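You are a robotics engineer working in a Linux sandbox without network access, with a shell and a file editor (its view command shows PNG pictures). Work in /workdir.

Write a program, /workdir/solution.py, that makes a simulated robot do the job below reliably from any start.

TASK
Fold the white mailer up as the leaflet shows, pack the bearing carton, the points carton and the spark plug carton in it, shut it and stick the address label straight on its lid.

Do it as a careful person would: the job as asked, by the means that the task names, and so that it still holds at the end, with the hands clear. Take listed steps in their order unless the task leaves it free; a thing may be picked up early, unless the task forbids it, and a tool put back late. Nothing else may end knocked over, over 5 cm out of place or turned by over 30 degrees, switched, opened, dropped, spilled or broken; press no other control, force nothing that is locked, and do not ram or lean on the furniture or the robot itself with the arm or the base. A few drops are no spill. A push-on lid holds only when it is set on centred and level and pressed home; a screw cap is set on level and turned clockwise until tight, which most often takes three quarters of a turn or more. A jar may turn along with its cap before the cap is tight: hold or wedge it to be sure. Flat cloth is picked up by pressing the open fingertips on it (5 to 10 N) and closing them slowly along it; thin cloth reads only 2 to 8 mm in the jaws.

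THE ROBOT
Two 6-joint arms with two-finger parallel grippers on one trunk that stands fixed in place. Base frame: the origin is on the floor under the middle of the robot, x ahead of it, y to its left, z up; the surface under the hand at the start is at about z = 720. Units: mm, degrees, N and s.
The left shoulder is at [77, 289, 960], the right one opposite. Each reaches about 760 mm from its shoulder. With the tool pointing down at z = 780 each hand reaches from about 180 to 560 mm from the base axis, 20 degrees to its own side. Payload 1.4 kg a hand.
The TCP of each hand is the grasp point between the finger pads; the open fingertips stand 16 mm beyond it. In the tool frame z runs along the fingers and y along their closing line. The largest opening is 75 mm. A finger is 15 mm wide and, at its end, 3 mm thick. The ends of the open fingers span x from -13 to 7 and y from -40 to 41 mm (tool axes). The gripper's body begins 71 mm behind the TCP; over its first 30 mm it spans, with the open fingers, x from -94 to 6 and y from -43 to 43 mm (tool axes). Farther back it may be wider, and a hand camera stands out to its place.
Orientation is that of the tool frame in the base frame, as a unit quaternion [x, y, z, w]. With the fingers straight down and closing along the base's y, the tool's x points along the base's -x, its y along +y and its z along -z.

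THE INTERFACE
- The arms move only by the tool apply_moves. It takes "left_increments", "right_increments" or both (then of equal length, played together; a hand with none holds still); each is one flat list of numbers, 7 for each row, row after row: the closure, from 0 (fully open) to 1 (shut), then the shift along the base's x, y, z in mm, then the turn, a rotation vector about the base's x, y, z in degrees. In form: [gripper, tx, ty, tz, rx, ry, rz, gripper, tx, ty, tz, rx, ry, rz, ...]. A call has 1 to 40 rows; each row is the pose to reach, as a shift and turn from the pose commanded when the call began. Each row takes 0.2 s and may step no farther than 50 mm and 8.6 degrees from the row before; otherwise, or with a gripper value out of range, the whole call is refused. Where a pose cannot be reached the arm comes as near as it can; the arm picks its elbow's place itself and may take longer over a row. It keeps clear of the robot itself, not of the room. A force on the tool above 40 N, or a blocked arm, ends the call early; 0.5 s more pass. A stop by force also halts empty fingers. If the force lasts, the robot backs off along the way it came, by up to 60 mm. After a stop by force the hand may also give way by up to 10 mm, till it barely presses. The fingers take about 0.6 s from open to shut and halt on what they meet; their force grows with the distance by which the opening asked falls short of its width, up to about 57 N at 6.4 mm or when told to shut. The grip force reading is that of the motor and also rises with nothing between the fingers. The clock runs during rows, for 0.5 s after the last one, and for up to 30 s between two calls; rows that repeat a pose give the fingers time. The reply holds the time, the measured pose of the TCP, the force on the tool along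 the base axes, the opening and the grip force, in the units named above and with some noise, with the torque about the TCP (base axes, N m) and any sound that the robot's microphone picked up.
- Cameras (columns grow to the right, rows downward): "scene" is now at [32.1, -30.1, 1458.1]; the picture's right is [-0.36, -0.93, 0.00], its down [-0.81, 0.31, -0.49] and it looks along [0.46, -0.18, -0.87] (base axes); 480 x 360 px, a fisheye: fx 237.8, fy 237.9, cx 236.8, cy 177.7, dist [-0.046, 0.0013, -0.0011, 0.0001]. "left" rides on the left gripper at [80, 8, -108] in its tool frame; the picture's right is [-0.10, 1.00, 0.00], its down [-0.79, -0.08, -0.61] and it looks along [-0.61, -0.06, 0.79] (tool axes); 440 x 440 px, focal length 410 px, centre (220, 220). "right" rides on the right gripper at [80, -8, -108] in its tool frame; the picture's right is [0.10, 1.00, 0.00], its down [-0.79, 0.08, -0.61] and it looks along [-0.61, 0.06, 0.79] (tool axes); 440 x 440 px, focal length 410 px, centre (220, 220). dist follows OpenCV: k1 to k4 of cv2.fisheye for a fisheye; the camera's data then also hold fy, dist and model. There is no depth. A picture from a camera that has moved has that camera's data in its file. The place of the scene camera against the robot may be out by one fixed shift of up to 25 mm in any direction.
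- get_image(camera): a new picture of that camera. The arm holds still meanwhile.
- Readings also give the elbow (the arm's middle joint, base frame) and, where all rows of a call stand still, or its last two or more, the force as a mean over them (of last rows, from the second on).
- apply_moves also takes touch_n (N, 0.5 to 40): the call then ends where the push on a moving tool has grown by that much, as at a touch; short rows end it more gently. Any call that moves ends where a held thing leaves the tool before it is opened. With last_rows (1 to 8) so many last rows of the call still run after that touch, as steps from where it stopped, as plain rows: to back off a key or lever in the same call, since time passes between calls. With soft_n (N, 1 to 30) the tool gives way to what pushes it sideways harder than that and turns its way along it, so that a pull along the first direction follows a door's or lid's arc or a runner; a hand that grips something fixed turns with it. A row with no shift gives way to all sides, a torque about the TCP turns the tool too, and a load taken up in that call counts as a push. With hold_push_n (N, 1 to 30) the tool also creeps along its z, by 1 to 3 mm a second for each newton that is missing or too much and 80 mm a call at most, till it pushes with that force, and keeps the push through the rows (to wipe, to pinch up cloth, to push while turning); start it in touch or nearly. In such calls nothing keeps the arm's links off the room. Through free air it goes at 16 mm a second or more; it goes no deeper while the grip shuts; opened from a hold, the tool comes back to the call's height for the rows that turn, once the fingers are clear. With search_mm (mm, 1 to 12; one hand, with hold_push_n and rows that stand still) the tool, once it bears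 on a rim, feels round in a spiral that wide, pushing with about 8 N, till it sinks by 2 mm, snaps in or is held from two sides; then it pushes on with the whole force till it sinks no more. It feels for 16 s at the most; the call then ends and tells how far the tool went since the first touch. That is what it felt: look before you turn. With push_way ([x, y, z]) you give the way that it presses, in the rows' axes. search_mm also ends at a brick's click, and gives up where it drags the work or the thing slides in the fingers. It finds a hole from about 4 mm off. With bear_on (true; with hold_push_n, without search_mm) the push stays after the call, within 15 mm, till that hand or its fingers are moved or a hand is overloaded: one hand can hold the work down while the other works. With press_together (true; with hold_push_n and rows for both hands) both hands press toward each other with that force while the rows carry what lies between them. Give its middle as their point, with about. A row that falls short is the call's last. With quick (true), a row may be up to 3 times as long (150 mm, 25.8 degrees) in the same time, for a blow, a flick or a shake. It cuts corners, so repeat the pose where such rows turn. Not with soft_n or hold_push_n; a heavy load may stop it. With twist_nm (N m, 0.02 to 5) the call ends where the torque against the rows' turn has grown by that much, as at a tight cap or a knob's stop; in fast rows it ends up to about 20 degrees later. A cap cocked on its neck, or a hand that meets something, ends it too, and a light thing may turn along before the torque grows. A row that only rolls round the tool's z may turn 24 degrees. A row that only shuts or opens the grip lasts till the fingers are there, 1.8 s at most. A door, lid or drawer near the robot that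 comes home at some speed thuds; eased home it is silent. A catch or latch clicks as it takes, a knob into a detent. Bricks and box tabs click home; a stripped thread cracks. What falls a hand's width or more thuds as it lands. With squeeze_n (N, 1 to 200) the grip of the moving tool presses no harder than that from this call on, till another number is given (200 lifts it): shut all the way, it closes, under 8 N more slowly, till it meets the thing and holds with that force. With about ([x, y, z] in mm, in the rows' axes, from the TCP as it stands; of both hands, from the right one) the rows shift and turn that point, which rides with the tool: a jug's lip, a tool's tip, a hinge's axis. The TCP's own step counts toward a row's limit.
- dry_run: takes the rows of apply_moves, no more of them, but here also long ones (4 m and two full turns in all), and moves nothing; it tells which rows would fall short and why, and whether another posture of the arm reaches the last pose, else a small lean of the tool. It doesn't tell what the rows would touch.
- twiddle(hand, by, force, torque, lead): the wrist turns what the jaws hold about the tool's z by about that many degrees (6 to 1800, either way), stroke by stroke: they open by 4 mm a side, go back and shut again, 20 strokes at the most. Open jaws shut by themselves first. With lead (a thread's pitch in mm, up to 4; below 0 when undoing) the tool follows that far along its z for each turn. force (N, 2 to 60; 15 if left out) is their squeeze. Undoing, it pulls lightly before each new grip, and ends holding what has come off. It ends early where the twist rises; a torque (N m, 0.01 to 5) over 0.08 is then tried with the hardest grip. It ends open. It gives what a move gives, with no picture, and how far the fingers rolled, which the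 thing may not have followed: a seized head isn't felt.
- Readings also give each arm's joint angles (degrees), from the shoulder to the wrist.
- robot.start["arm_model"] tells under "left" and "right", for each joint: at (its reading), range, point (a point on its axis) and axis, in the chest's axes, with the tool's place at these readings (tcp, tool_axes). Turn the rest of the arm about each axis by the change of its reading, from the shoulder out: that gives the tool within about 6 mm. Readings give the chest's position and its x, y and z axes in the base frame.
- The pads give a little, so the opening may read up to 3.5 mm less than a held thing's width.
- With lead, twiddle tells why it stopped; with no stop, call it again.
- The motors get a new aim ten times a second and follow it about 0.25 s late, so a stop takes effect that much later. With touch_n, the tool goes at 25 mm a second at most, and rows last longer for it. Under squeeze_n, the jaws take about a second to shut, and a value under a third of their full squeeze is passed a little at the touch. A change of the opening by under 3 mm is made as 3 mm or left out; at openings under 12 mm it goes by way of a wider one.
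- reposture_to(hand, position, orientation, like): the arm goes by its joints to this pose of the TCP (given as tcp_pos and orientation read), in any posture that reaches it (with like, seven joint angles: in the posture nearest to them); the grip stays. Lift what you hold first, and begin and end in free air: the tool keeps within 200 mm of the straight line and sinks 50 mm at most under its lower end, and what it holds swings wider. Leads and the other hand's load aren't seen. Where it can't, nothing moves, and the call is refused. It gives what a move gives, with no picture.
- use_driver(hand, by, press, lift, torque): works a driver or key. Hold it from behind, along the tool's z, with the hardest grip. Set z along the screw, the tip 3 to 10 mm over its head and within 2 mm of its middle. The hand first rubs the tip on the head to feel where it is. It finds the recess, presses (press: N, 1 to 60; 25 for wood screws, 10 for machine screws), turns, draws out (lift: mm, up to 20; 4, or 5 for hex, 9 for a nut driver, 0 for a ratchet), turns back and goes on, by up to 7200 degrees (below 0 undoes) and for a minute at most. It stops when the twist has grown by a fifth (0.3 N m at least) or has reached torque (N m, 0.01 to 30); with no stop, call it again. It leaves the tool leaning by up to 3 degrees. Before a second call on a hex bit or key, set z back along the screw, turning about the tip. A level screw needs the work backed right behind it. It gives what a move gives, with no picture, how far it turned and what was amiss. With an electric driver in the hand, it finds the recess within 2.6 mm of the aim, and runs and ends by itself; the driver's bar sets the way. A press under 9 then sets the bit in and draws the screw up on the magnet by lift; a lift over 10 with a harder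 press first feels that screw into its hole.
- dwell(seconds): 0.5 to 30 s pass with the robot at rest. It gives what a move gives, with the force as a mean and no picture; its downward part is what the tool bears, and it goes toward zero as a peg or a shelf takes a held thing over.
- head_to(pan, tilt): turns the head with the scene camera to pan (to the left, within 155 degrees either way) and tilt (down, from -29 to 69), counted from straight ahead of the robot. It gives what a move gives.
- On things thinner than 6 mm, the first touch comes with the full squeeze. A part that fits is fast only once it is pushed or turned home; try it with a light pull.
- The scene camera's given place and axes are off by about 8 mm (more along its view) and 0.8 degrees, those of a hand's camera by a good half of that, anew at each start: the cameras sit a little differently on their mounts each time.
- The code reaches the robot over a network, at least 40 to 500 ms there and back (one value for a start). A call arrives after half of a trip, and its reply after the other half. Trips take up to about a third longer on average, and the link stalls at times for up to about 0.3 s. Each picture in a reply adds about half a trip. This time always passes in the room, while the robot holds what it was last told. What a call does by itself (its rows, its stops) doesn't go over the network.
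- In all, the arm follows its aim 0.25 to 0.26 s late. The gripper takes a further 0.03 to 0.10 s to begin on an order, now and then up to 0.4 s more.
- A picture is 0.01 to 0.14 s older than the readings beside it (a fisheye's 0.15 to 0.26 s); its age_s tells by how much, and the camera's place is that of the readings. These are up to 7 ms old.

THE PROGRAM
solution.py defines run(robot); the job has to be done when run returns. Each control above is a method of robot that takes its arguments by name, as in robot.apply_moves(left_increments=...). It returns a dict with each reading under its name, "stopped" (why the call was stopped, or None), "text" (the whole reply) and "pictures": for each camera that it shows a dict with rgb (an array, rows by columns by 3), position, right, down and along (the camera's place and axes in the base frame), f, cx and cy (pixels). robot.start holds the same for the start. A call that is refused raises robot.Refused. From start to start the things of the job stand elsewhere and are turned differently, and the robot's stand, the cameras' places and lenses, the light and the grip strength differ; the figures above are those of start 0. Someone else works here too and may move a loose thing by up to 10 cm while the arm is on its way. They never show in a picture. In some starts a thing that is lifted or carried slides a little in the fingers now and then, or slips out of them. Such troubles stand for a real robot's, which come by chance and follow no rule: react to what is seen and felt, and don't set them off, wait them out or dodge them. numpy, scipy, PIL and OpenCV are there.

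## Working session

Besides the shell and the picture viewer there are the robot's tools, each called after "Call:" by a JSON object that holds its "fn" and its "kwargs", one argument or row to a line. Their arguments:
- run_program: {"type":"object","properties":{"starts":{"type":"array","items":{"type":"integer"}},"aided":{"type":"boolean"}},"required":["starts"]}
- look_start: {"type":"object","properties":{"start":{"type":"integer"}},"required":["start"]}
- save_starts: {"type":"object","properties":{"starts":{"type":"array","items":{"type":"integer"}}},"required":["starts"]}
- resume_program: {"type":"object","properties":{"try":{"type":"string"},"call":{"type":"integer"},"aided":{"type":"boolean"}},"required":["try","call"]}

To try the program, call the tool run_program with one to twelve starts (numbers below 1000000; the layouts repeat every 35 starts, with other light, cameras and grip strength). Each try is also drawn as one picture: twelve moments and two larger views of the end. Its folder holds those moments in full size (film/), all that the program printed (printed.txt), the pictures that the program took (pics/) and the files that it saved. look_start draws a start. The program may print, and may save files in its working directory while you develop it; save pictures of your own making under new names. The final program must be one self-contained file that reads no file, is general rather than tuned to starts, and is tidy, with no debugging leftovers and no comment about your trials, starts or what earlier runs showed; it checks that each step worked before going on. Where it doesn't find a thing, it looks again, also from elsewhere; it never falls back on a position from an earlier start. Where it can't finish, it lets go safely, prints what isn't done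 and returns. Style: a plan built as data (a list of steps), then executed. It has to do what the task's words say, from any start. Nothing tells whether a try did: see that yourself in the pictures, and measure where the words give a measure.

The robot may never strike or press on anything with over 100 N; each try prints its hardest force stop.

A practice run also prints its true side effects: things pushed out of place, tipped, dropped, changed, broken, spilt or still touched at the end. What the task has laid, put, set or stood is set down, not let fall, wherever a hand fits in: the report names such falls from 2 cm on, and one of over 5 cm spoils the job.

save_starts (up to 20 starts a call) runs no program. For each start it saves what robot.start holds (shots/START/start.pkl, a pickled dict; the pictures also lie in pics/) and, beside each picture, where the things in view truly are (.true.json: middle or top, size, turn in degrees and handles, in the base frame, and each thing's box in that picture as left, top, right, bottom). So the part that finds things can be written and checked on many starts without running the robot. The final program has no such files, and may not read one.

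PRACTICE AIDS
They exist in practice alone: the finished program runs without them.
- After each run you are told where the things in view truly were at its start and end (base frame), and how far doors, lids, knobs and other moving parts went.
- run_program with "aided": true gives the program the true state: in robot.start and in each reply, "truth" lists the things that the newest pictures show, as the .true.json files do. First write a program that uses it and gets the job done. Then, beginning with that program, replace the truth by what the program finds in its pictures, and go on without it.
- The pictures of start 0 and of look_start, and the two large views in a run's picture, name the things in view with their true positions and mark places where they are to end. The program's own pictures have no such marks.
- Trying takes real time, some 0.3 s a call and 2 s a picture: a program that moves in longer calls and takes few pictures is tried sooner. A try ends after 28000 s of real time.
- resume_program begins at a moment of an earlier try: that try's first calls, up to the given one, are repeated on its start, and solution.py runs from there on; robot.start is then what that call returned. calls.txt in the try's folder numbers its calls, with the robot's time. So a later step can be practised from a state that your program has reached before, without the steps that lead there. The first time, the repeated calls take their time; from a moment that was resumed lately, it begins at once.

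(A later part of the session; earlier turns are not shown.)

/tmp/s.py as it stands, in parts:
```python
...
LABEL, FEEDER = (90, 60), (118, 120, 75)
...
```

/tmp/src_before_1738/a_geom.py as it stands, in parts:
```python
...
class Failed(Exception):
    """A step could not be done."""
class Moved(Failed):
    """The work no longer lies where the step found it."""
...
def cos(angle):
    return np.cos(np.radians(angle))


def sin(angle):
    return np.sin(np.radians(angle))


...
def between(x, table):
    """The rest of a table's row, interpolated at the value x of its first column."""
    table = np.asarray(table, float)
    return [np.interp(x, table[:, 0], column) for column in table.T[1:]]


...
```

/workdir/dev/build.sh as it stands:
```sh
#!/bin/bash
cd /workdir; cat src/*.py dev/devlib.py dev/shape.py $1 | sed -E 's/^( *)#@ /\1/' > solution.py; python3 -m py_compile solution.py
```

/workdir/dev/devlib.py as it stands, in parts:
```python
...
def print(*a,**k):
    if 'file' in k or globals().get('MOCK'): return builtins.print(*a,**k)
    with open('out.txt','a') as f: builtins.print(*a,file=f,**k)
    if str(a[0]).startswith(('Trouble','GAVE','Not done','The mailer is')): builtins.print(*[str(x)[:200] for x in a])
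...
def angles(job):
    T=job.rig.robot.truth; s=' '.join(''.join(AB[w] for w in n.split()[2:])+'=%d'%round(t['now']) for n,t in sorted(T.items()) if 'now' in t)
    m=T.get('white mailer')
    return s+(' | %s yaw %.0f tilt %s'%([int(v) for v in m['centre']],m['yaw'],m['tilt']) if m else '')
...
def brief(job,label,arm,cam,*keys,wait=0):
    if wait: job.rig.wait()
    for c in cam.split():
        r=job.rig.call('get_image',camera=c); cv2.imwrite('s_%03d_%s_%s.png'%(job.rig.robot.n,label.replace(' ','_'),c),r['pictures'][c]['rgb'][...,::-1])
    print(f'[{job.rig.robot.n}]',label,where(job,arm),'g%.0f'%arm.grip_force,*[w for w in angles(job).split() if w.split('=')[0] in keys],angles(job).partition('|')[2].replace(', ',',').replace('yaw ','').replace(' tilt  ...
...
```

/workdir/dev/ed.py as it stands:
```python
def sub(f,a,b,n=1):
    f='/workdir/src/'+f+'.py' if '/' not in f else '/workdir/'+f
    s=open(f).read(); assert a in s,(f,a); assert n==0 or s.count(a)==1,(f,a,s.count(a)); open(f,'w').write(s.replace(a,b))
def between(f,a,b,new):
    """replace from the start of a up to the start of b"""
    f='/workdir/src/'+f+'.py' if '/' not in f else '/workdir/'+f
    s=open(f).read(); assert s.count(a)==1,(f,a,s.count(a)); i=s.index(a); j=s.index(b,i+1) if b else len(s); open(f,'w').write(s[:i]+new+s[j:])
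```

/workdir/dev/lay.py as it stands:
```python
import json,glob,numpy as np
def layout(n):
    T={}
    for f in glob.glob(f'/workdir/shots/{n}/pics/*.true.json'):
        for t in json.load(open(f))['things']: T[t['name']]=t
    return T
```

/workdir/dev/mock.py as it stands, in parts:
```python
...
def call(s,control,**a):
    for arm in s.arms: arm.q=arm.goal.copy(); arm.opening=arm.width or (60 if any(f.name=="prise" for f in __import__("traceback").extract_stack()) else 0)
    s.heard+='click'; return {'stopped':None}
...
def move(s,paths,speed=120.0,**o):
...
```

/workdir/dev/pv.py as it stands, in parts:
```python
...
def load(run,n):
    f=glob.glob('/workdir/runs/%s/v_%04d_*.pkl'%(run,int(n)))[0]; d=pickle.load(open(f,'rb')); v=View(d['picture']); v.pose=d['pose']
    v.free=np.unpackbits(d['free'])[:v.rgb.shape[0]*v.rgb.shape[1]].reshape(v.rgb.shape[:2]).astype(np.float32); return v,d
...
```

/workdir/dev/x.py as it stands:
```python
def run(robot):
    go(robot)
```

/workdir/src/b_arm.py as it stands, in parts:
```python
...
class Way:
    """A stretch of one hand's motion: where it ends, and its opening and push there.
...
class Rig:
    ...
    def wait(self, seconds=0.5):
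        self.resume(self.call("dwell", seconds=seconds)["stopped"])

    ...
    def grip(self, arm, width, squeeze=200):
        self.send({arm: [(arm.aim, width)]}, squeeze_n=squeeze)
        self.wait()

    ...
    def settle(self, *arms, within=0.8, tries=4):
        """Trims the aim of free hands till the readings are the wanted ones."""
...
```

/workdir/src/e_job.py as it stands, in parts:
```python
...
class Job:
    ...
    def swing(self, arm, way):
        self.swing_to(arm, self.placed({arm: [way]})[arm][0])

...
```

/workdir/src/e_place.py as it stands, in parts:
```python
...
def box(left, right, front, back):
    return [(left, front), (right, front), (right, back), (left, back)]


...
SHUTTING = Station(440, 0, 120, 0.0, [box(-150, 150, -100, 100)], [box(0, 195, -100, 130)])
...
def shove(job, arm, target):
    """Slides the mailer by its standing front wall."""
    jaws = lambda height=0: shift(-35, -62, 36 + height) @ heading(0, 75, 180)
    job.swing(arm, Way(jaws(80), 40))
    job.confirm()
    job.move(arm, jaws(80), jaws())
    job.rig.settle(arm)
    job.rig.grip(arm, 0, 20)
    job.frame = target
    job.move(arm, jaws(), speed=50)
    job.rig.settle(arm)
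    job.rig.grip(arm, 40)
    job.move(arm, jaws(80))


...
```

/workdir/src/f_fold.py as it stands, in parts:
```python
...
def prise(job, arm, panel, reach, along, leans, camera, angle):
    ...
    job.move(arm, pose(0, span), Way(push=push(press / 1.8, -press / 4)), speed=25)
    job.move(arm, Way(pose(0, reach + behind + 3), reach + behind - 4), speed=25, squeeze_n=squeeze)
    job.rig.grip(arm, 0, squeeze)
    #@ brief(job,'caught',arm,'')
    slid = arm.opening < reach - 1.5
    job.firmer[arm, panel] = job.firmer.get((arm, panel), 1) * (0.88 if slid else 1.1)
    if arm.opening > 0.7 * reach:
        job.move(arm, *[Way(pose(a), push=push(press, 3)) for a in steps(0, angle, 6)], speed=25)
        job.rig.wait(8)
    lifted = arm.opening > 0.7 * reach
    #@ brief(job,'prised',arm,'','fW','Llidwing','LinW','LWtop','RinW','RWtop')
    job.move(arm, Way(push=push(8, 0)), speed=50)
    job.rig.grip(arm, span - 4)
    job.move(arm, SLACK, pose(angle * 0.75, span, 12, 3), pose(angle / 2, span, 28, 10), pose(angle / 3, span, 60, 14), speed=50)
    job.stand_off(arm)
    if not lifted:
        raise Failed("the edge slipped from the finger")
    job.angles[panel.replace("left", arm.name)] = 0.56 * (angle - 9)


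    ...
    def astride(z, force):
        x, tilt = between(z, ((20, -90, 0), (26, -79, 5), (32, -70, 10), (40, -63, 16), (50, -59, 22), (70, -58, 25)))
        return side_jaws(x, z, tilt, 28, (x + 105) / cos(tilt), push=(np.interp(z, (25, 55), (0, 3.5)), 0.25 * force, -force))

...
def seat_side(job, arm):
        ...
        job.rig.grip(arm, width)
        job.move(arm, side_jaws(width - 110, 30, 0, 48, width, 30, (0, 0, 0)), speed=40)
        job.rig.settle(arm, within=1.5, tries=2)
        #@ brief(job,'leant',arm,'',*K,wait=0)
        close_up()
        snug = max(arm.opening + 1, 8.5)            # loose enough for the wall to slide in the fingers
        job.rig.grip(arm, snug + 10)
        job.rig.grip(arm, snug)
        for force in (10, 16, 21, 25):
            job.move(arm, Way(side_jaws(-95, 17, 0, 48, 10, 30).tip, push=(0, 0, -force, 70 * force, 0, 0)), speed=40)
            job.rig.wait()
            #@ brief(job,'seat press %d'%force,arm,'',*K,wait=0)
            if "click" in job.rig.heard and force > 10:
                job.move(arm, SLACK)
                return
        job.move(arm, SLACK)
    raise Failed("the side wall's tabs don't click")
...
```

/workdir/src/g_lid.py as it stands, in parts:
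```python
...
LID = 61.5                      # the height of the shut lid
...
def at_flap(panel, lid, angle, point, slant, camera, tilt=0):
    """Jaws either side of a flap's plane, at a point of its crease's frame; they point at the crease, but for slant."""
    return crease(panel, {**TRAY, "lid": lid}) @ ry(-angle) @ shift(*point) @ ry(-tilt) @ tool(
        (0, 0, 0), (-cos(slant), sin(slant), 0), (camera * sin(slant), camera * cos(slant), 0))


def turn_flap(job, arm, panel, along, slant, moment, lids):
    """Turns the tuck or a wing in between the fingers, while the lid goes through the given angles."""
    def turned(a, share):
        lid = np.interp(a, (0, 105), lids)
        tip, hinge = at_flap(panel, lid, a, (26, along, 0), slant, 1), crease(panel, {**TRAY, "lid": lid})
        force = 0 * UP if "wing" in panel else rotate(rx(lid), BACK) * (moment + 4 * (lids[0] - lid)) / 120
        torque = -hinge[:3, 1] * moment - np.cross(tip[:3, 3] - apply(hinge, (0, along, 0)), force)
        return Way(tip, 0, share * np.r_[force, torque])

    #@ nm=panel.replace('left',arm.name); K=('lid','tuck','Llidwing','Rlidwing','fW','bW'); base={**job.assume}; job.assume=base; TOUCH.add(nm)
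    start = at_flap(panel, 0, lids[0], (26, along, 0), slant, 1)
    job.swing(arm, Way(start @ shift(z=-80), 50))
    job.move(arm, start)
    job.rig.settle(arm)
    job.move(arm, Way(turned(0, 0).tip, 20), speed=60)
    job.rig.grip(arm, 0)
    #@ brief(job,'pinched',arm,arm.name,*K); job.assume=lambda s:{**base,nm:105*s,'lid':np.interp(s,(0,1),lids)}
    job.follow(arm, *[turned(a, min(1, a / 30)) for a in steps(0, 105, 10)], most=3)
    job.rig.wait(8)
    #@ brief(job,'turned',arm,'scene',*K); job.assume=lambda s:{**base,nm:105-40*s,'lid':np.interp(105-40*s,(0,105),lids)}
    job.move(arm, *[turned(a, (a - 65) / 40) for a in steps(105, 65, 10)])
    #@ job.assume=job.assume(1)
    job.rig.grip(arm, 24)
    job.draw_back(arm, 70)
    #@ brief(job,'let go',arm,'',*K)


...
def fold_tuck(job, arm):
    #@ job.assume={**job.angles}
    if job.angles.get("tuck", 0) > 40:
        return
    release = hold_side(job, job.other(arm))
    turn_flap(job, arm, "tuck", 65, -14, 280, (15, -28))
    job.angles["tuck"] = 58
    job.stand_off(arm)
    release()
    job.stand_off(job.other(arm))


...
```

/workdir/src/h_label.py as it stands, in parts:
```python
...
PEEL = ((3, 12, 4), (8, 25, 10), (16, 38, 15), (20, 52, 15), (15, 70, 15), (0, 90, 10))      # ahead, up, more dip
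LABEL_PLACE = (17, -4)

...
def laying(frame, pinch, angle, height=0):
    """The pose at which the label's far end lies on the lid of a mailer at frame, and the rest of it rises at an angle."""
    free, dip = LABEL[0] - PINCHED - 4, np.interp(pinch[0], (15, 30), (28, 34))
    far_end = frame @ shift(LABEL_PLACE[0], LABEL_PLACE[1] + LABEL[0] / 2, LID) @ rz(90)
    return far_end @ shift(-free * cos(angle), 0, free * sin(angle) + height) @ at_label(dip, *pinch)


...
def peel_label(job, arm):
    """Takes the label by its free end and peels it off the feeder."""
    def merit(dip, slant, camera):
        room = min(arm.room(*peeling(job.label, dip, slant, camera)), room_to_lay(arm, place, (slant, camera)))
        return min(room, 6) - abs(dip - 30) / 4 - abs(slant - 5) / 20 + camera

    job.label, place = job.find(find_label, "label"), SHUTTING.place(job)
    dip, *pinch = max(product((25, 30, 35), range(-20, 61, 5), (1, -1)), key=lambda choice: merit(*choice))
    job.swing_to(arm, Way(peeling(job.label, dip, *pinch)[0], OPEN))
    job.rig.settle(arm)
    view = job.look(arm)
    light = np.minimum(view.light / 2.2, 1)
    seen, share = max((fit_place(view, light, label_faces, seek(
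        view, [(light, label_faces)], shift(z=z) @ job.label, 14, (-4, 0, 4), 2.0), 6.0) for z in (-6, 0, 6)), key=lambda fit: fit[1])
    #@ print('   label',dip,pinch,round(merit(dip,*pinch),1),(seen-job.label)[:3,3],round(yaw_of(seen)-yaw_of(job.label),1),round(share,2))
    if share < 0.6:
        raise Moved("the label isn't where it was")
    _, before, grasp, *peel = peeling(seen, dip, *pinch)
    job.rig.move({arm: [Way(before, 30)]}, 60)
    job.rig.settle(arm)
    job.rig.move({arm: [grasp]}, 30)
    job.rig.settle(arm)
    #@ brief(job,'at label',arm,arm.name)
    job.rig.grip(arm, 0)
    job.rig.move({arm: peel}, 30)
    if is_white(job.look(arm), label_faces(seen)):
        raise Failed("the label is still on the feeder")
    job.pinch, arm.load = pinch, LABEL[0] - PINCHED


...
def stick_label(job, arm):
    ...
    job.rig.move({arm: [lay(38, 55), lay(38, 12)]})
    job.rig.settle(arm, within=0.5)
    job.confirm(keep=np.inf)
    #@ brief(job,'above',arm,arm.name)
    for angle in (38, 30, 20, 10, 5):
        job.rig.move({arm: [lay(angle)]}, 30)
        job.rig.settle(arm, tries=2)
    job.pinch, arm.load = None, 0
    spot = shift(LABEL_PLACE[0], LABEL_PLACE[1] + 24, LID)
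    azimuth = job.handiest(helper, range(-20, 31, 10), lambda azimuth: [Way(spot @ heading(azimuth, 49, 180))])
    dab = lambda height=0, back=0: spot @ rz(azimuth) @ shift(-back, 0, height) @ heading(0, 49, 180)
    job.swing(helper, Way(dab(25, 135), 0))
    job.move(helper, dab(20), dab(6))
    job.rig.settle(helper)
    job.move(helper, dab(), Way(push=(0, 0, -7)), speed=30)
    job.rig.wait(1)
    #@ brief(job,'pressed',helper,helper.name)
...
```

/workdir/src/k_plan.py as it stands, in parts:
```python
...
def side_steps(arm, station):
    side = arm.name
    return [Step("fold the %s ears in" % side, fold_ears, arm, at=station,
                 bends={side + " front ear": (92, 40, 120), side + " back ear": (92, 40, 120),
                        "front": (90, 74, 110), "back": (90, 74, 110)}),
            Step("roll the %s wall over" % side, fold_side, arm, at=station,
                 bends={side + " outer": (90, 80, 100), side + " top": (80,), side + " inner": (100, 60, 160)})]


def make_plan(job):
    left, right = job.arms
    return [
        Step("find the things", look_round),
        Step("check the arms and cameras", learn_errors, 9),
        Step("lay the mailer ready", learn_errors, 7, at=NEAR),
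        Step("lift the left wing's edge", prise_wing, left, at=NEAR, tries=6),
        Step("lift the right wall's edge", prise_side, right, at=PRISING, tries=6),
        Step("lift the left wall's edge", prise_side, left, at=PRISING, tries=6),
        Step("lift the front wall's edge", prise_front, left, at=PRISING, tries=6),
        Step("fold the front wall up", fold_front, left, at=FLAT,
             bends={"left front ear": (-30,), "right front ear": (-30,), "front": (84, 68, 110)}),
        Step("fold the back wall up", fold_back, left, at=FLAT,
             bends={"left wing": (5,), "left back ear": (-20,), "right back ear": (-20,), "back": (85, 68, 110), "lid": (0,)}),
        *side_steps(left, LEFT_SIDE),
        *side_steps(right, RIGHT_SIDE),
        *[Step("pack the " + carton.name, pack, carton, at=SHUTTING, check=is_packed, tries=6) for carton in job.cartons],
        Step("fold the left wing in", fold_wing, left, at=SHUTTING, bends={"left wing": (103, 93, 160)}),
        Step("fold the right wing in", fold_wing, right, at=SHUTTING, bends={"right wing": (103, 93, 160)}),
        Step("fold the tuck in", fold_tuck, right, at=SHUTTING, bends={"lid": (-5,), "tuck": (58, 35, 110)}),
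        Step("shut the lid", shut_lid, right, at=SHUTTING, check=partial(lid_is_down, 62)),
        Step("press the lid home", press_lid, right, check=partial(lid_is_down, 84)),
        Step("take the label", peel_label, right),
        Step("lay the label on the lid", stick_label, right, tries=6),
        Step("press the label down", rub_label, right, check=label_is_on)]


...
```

```bash
cd /workdir/dev; python3 - <<'E'
from ed import *
between('g_lid','    start = at_flap(panel, 0, lids[0]','    job.rig.settle(arm)\n    job.move(arm, Way(turned(0, 0)','''    astride = lambda off: at_flap(panel, -lids[0] / 7, 0, (26 + off * cos(slant), along - off * sin(slant), 0), slant, 1, lids[0])
    job.swing(arm, Way(astride(70), 68))
    job.move(arm, astride(0))
''')
sub('g_lid','''    job.rig.grip(arm, 0)
    #@ brief(job,'pinched',arm,arm.name,*K);''','''    job.rig.grip(arm, 0)
    if arm.opening < 0.9:
        raise Moved("the flap isn't between the fingers")
    #@ brief(job,'pinched',arm,arm.name,*K);''')
sub('g_lid','''    job.rig.wait(8)
    #@ brief(job,'turned',arm,'scene',*K);''','''    job.rig.wait(8)
    if arm.opening < 0.9:
        raise Failed("the flap has slipped from the fingers")
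    #@ brief(job,'turned',arm,'scene',*K);''')
sub('g_lid','''    job.angles["tuck"] = 58
''','''    job.angles.update(lid=-5, tuck=58)
''')
sub('k_plan','''fold_tuck, right, at=SHUTTING, bends={"lid": (-5,), "tuck": (58, 35, 110)}),''','''fold_tuck, right, at=SHUTTING, tries=5),''')
sub('k_plan','''fold_side, arm, at=station,''','''fold_side, arm, at=station, tries=5,''')
sub('f_fold','for force in (10, 16, 21, 25):','for force in (10, 15, 19):')
E
grep -n "class Moved" -A3 ../src/a_geom.py; grep -h "turned r\|turned l" ../runs/108*/out.txt | grep -v "w3[0-9]" | grep -oE " w[0-9]+" | sort | uniq -c
sed -i 's/arm.opening=arm.width or (60 if any(f.name=="prise" for f in __import__("traceback").extract_stack()) else 0)/arm.opening=arm.width or (60 if any(f.name=="prise" for f in __import__("traceback").extract_stack()) else 2)/' mock.py; cd ..; dev/build.sh dev/x.py; V=2 python3 -u dev/mock.py 0,20 16 18 | cut -c1-200
```

```text
27:class Moved(Failed):
28-    """The work no longer lies where the step found it."""
29-
30-
      6  w0
     39  w2
      5  w3
#### layout 0 [(368, 90, -90), (416, 20, -90), (416, 20, -90), (415, 10, -90), (395, 10, -90), (440, 0, -90)]
  == 16 fold the left wing in
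    fold_wing2182/hold_side2108:  BLOCK 5 r 12.0
    fold_wing2184/turn_flap2138: [l left wing:f2@27 4]
    turn_flap2143: [l left wing:f1@23 -1]
    fold_wing2184/turn_flap2148: [l left wing:f1@23 -1] [l left wing:f2@23 -1]
    flatten_w2169: [l lid:f2@-0 4]
    fold_wing2189/release2112:  BLOCK 7 r 10.0
  == 17 fold the right wing in
    fold_wing2182/hold_side2108: [l left front ear:f1@23 -1] BLOCK 5 l 12.0
    flatten_w2169: [r lid:f1@-0 4]
    fold_wing2189/release2112: [l left front ear:f1@23 -1] BLOCK 7 l 10.0
  == 18 fold the tuck in
    fold_tuck2197/hold_side2108: [l left front ear:f1@23 -1] BLOCK 5 l 12.0
    fold_tuck2198/turn_flap2138: [r tuck:f2@26 4]
    turn_flap2143: [r tuck:f2@27 -1] [r tuck:f1@25 -1] [r right wing:f1@32 1] BLOCK 1 r 2.6
    fold_tuck2198/turn_flap2148: [r tuck:f1@25 -1] [r right wing:f1@32 1] [r tuck:f2@25 -1]
    fold_tuck2201/release2112: [l left front ear:f1@23 -1] BLOCK 7 l 10.0
   8 s
#### layout 20 [(368, 90, -90), (404, 120, -78), (404, 120, -78), (415, 90, -84), (389, 210, -84), (440, 70, -90)]
  == 16 fold the left wing in
    fold_wing2182/hold_side2108:  BLOCK 4 r 12.0
    fold_wing2184/turn_flap2138: [l left wing:f2@27 4]
    turn_flap2143: [l left wing:f1@23 -1]
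    fold_wing2184/turn_flap2148: [l left wing:f1@23 -1] [l left wing:f2@23 -1]
    flatten_w2169: [l lid:f2@-0 4]
    fold_wing2189/release2112:  BLOCK 6 r 10.0
  == 17 fold the right wing in
    fold_wing2182/hold_side2108: [l left front ear:f2@23 -1] BLOCK 4 l 12.0
    flatten_w2169: [r lid:f1@-0 4]
    fold_wing2189/release2112: [l left front ear:f2@23 -1] BLOCK 6 l 10.0
  == 18 fold the tuck in
    fold_tuck2197/hold_side2108: [l left front ear:f2@23 -1] BLOCK 4 l 12.0
    fold_tuck2198/turn_flap2138: [r tuck:f2@26 1]
    turn_flap2143: [r tuck:f2@23 -1] [r right wing:f1@32 1] [r tuck:f1@25 -1] BLOCK 3 r 2.6
    fold_tuck2198/turn_flap2148: [r tuck:f1@25 -1] [r right wing:f1@32 1] [r tuck:f2@25 -1]
    fold_tuck2201/release2112: [l left front ear:f2@23 -1] BLOCK 6 l 10.0
   8 s
```

View /workdir/runs/108_start36/film.png

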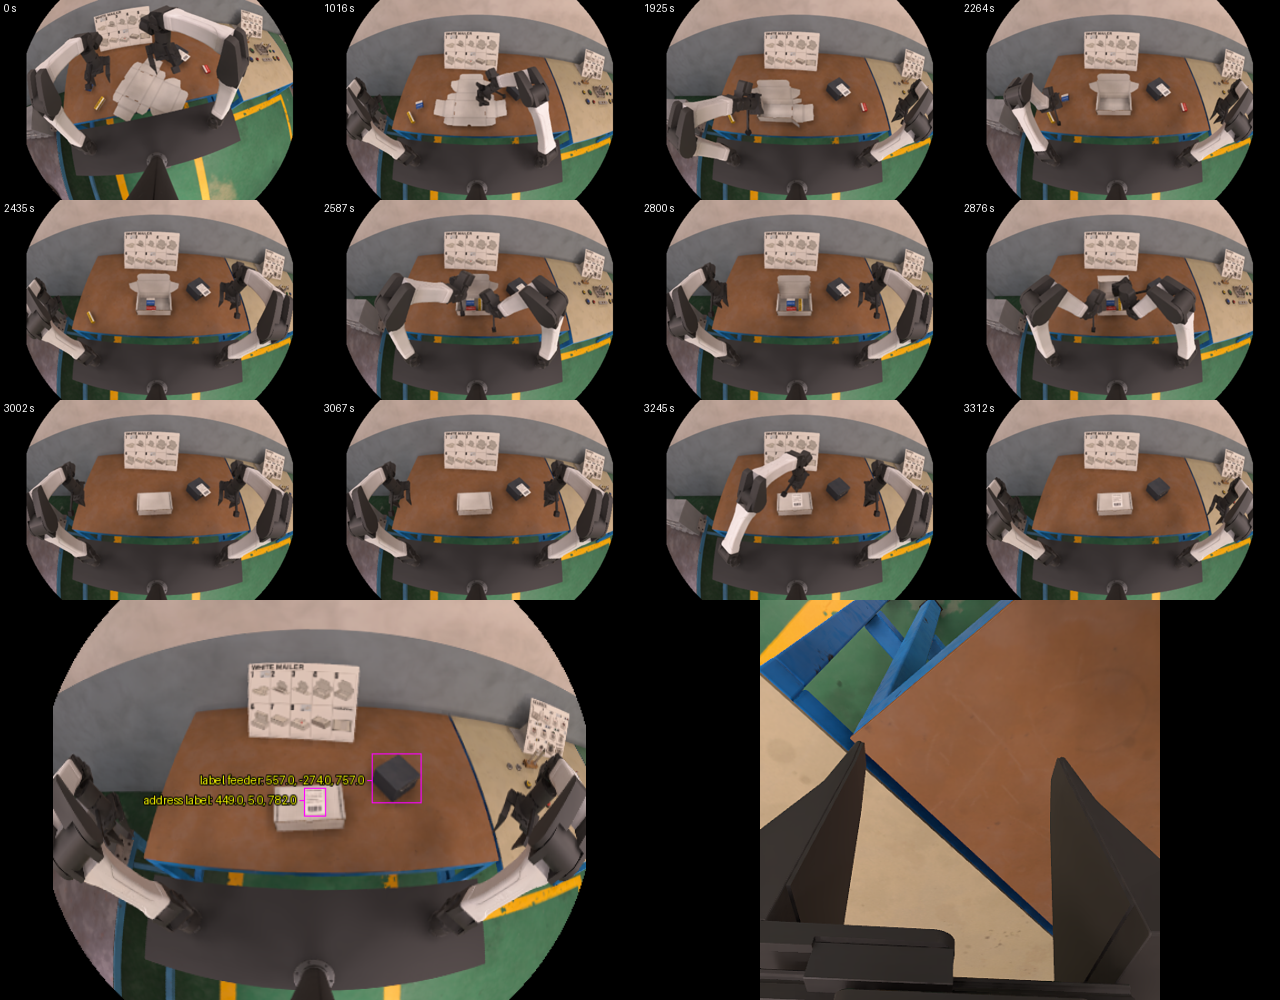

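```bash
cd /workdir; for d in runs/108_* runs/105_*; do grep -q "mailer is done" $d/out.txt && { echo -n "${d#runs/} "; grep " ink " $d/out.txt | tail -1 | cut -c1-70 | tr '\n' ' '; grep -h "lid seen" $d/out.txt | grep -oE "seen at [0-9]+| lid=[0-9]+| tuck=[0-9]+" | tr '\n' ' '; echo; }; done; python3 - <<'E'
import pickle,glob,numpy as np
for d in sorted(glob.glob('/workdir/runs/108_*')+glob.glob('/workdir/runs/105_*')):
    fs=sorted(glob.glob(d+'/v_*pkl')); box=lab=None; cart={}
    for f in fs[-130:]:
        t=pickle.load(open(f,'rb'))['truth']
        if 'white mailer' in t: box=t['white mailer']; bn=f[-14:]
        if 'address label' in t: lab=t['address label']
        for n in t:
            if 'carton' in n and 'white mailer' in t:
                c=t[n]; a=np.radians(box['yaw']); v=np.array(c['centre'])-box['centre']; cart[n[:5]]=(round(v[0]*np.cos(a)+v[1]*np.sin(a)),round(-v[0]*np.sin(a)+v[1]*np.cos(a)),round(v[2]),round((c['yaw']-box['yaw']+45)%90-45),c.get('tilt'))
    if box and lab:
        a=np.radians(box['yaw']); v=np.array(lab['centre'])-box['centre']
        print(d[-12:],bn,fs[-1][-14:],'label',round(v[0]*np.cos(a)+v[1]*np.sin(a)),round(-v[0]*np.sin(a)+v[1]*np.cos(a)),round(lab['yaw']-box['yaw'],1),cart)
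E
```

```text
108_start36    ink 2250 1.0 18.057777777777776 3.280666666666667 seen at 94  lid=92  tuck=88 seen at 92  lid=92  tuck=88 
108_start37    ink 2093 0.0 13.474199713330147 6.507166746297181 seen at 92  lid=91  tuck=89 seen at 92  lid=91  tuck=89 
108_start38    ink 3743 0.0 14.926128773710927 6.368688218006946 seen at 91  lid=91  tuck=88 seen at 96  lid=91  tuck=88 
108_start39    ink 3353 0.0 14.066656725320609 6.769907545481658 seen at 98  lid=91  tuck=88 seen at 98  lid=91  tuck=88 
108_start41    ink 3762 0.0 18.5944976076555 7.959595959595959 seen at 92  lid=91  tuck=88 seen at 96  lid=91  tuck=88 
108_start43    ink 3430 0.0 14.8 4.909475218658892 seen at 92  lid=91  tuck=89 seen at 92  lid=91  tuck=88 
108_start44    ink 3089 0.0 14.719326642926513 5.458077047588216 seen at 91  lid=91  tuck=88 seen at 92  lid=91  tuck=88 
108_start87    ink 3932 -0.5 23.133011190233976 4.019455747711088 seen at 94  lid=92  tuck=88 seen at 92  lid=92  tuck=88 
105_start35    ink 3363 -1.0 12.375706214689265 6.4015759738328875 seen at 92  lid=91  tuck=89 seen at 94  lid=91  tuck=89 
105_start46    ink 2578 -1.0 15.419123351435221 7.524243599689682 seen at 92  lid=91  tuck=89 seen at 92  lid=91  tuck=88 
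105_start50    ink 3660 -0.5 18.45327868852459 4.171994535519126 seen at 91  lid=91  tuck=89 seen at 92  lid=91  tuck=89 
105_start58    ink 2141 -0.5 21.9549276039234 2.6798225128444653 seen at 91  lid=91  tuck=88 seen at 98  lid=91  tuck=88 
105_start61    ink 3040 -1.0 13.120065789473685 5.461184210526316 seen at 92  lid=91  tuck=88 seen at 91  lid=91  tuck=88 
105_start62    ink 2711 -0.5 17.33972703799336 3.2558096643305054 seen at 91  lid=91  tuck=89 seen at 92  lid=91  tuck=88 
105_start64    ink 3808 -1.0 15.686712184873949 3.6024159663865545 seen at 92  lid=92  tuck=88 seen at 92  lid=92  tuck=88 
105_start65    ink 3375 -0.5 18.558222222222224 8.822666666666667 seen at 98  lid=92  tuck=88 seen at 92  lid=92  tuck=88 
105_start66    ink 1979 1.0 15.935320869125821 5.618746841839313 seen at 92  lid=92  tuck=88 seen at 92  lid=92  tuck=88 
/105_start35 1620_scene.pkl 1763_right.pkl label 15 4 -1.0 {'beari': (-24, 29, 11, 1, 0), 'point': (-18, -26, 12, 0, 0), 'spark': (42, 5, 14, 0, 0)}
/105_start45 _0694_left.pkl _0694_left.pkl label 426 -20 -8.0 {'beari': (-386, -19, 7, 23, 0), 'point': (328, 150, 8, 3, 0), 'spark': (-460, -86, 10, 43, 0)}
/105_start46 1476_scene.pkl 1621_right.pkl label 20 7 -2.0 {'beari': (-21, 28, 11, 0, 0), 'point': (-21, -28, 12, 0, 0), 'spark': (40, -3, 14, 0, 0)}
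/105_start50 1398_scene.pkl 1547_right.pkl label 20 4 -1.0 {'beari': (-24, 27, 11, 1, 0), 'point': (-23, -26, 12, 0, 0), 'spark': (37, -1, 14, -1, 0)}
/105_start52 0340_scene.pkl 0340_scene.pkl label 318 320 15.0 {'beari': (-143, 207, 727, 42, 0), 'point': (522, 145, 728, 16, 0), 'spark': (-274, 114, 730, -29, 0)}
/105_start58 1506_scene.pkl 1651_right.pkl label 19 6 -1.0 {'beari': (-21, 25, 11, 0, 0), 'point': (-21, -25, 12, 0, 0), 'spark': (42, 0, 14, -1, 0)}
/105_start61 1691_scene.pkl 1859_right.pkl label 16 52 10.0 {'beari': (-23, 28, 11, 0, 0), 'point': (-20, -31, 12, -1, 0), 'spark': (40, 3, 14, -1, 0)}
/105_start62 1562_scene.pkl 1708_right.pkl label 18 4 -1.0 {'beari': (-24, 27, 11, 1, 0), 'point': (-22, -25, 12, 1, 0), 'spark': (38, -4, 14, 0, 90)}
/105_start64 1445_scene.pkl 1595_right.pkl label 18 4 0.0 {'beari': (-25, 28, 11, 0, 0), 'point': (-16, -25, 12, 1, 0), 'spark': (39, 2, 14, 0, 0)}
/105_start65 1366_scene.pkl 1513_right.pkl label 17 8 -2.0 {'beari': (-23, 27, 11, -1, 0), 'point': (-19, -27, 12, 1, 0), 'spark': (40, 0, 14, -1, 0)}
/105_start66 1417_scene.pkl 1568_right.pkl label 19 5 0.0 {'beari': (-22, 28, 11, 0, 0), 'point': (-20, -30, 12, 0, 0), 'spark': (41, -1, 14, -1, 0)}
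/105_start69 _0641_left.pkl _0641_left.pkl label 251 216 43.0 {'beari': (-433, -31, 7, -15, 0), 'point': (323, -50, 8, 8, 0), 'spark': (-378, -129, 10, -27, 0)}
108_start104 1622_scene.pkl 1622_scene.pkl label 357 158 25.0 {'beari': (-28, 32, 11, 0, 0), 'point': (-19, -18, 12, 0, 0), 'spark': (42, 7, 14, 1, 0)}
/108_start36 1798_right.pkl 1913_right.pkl label 18 2 0.0 {'beari': (-23, 26, 11, 0, 0), 'point': (-18, -31, 12, 0, 0), 'spark': (39, 2, 14, -1, 0)}
/108_start37 1468_scene.pkl 1635_right.pkl label 2 82 15.0 {'beari': (-24, 27, 11, 0, 0), 'point': (-21, -25, 12, -1, 0), 'spark': (42, 2, 14, 0, 0)}
/108_start38 1698_scene.pkl 1863_right.pkl label 21 49 9.0 {'beari': (-22, 26, 11, 0, 0), 'point': (-20, -30, 12, 1, 0), 'spark': (40, 6, 14, 0, 0)}
/108_start39 1585_scene.pkl 1740_right.pkl label 16 7 0.0 {'beari': (-22, 24, 11, 0, 0), 'point': (-19, -34, 12, 5, 0), 'spark': (40, 1, 14, 0, 0)}
/108_start40 1689_scene.pkl 1689_scene.pkl label 482 106 -10.0 {'beari': (-26, 33, 11, 0, 0), 'point': (-22, -21, 12, -1, 0), 'spark': (43, 4, 14, 0, 0)}
/108_start41 1686_scene.pkl _1830_left.pkl label 14 7 0.0 {'beari': (-23, 32, 11, -1, 0), 'point': (-21, -29, 12, -1, 0), 'spark': (40, -2, 14, -1, 0)}
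/108_start42 1689_scene.pkl 1689_scene.pkl label 421 5 -22.0 {'beari': (-20, 27, 11, 0, 0), 'point': (-16, -34, 12, 0, 0), 'spark': (44, -1, 14, 1, 0)}
/108_start43 1809_right.pkl 1809_right.pkl label 18 6 0.0 {'beari': (-21, 32, 11, 0, 0), 'point': (-20, -25, 12, 0, 0), 'spark': (40, 1, 14, 0, 0)}
/108_start44 1522_scene.pkl 1672_right.pkl label 14 6 -1.0 {'beari': (-26, 30, 11, 1, 0), 'point': (-18, -29, 12, 2, 0), 'spark': (41, 8, 14, 0, 0)}
/108_start80 1658_scene.pkl 1658_scene.pkl label 419 -105 -23.0 {'beari': (-22, 31, 11, 0, 0), 'point': (-18, -24, 12, 0, 0), 'spark': (41, 0, 14, 0, 0)}
/108_start87 1441_scene.pkl 1589_right.pkl label 21 6 -2.0 {'beari': (-21, 27, 11, -1, 0), 'point': (-22, -24, 12, 0, 0), 'spark': (41, 3, 14, -1, 0)}
```

```bash
cd /workdir/dev; python3 - <<'E'
from ed import *
sub('h_label','LABEL_PLACE = (17, -4)','LABEL_PLACE = (17, 0)')
sub('h_label','LABEL_PLACE[1] + LABEL[0] / 2, LID)','LABEL_PLACE[1] + LABEL[0] / 2 - 7, LID)')
sub('h_label','LABEL_PLACE[1] + 24, LID)','LABEL_PLACE[1] + 18, LID)')
E
cd ..; grep -n "^LABEL" src/*.py; dev/build.sh dev/x.py; python3 -u dev/mock.py 10,20,33 21 23 | cut -c1-200
```

```text
src/c_see.py:205:LABEL, FEEDER = (90, 60), (118, 120, 75)
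src/h_label.py:5:LABEL_PLACE = (17, 0)
#### layout 10 [(368, 90, -90), (404, 20, -90), (404, 20, -90), (415, 10, -90), (395, 30, -89), (440, 0, -90)]
   label 35 [50, -1] -7.3 [ 0.  0. -6.] 0.0 1
  FAILED 23 press the label down it isn't seen to be done []
   3 s
#### layout 20 [(368, 90, -90), (404, 120, -78), (404, 120, -78), (415, 90, -84), (389, 210, -84), (440, 70, -90)]
   label 30 [15, 1] 6.5 [ 0.  0. -6.] 0.0 1
  FAILED 23 press the label down it isn't seen to be done []
   3 s
#### layout 33 [(368, 90, -90), (404, 60, -85), (404, 60, -85), (409, 110, -82), (389, 200, -88), (434, 90, -90)]
   label 30 [5, 1] 7.0 [ 0.  0. -6.] 0.0 1
  FAILED 23 press the label down it isn't seen to be done []
   3 s
```

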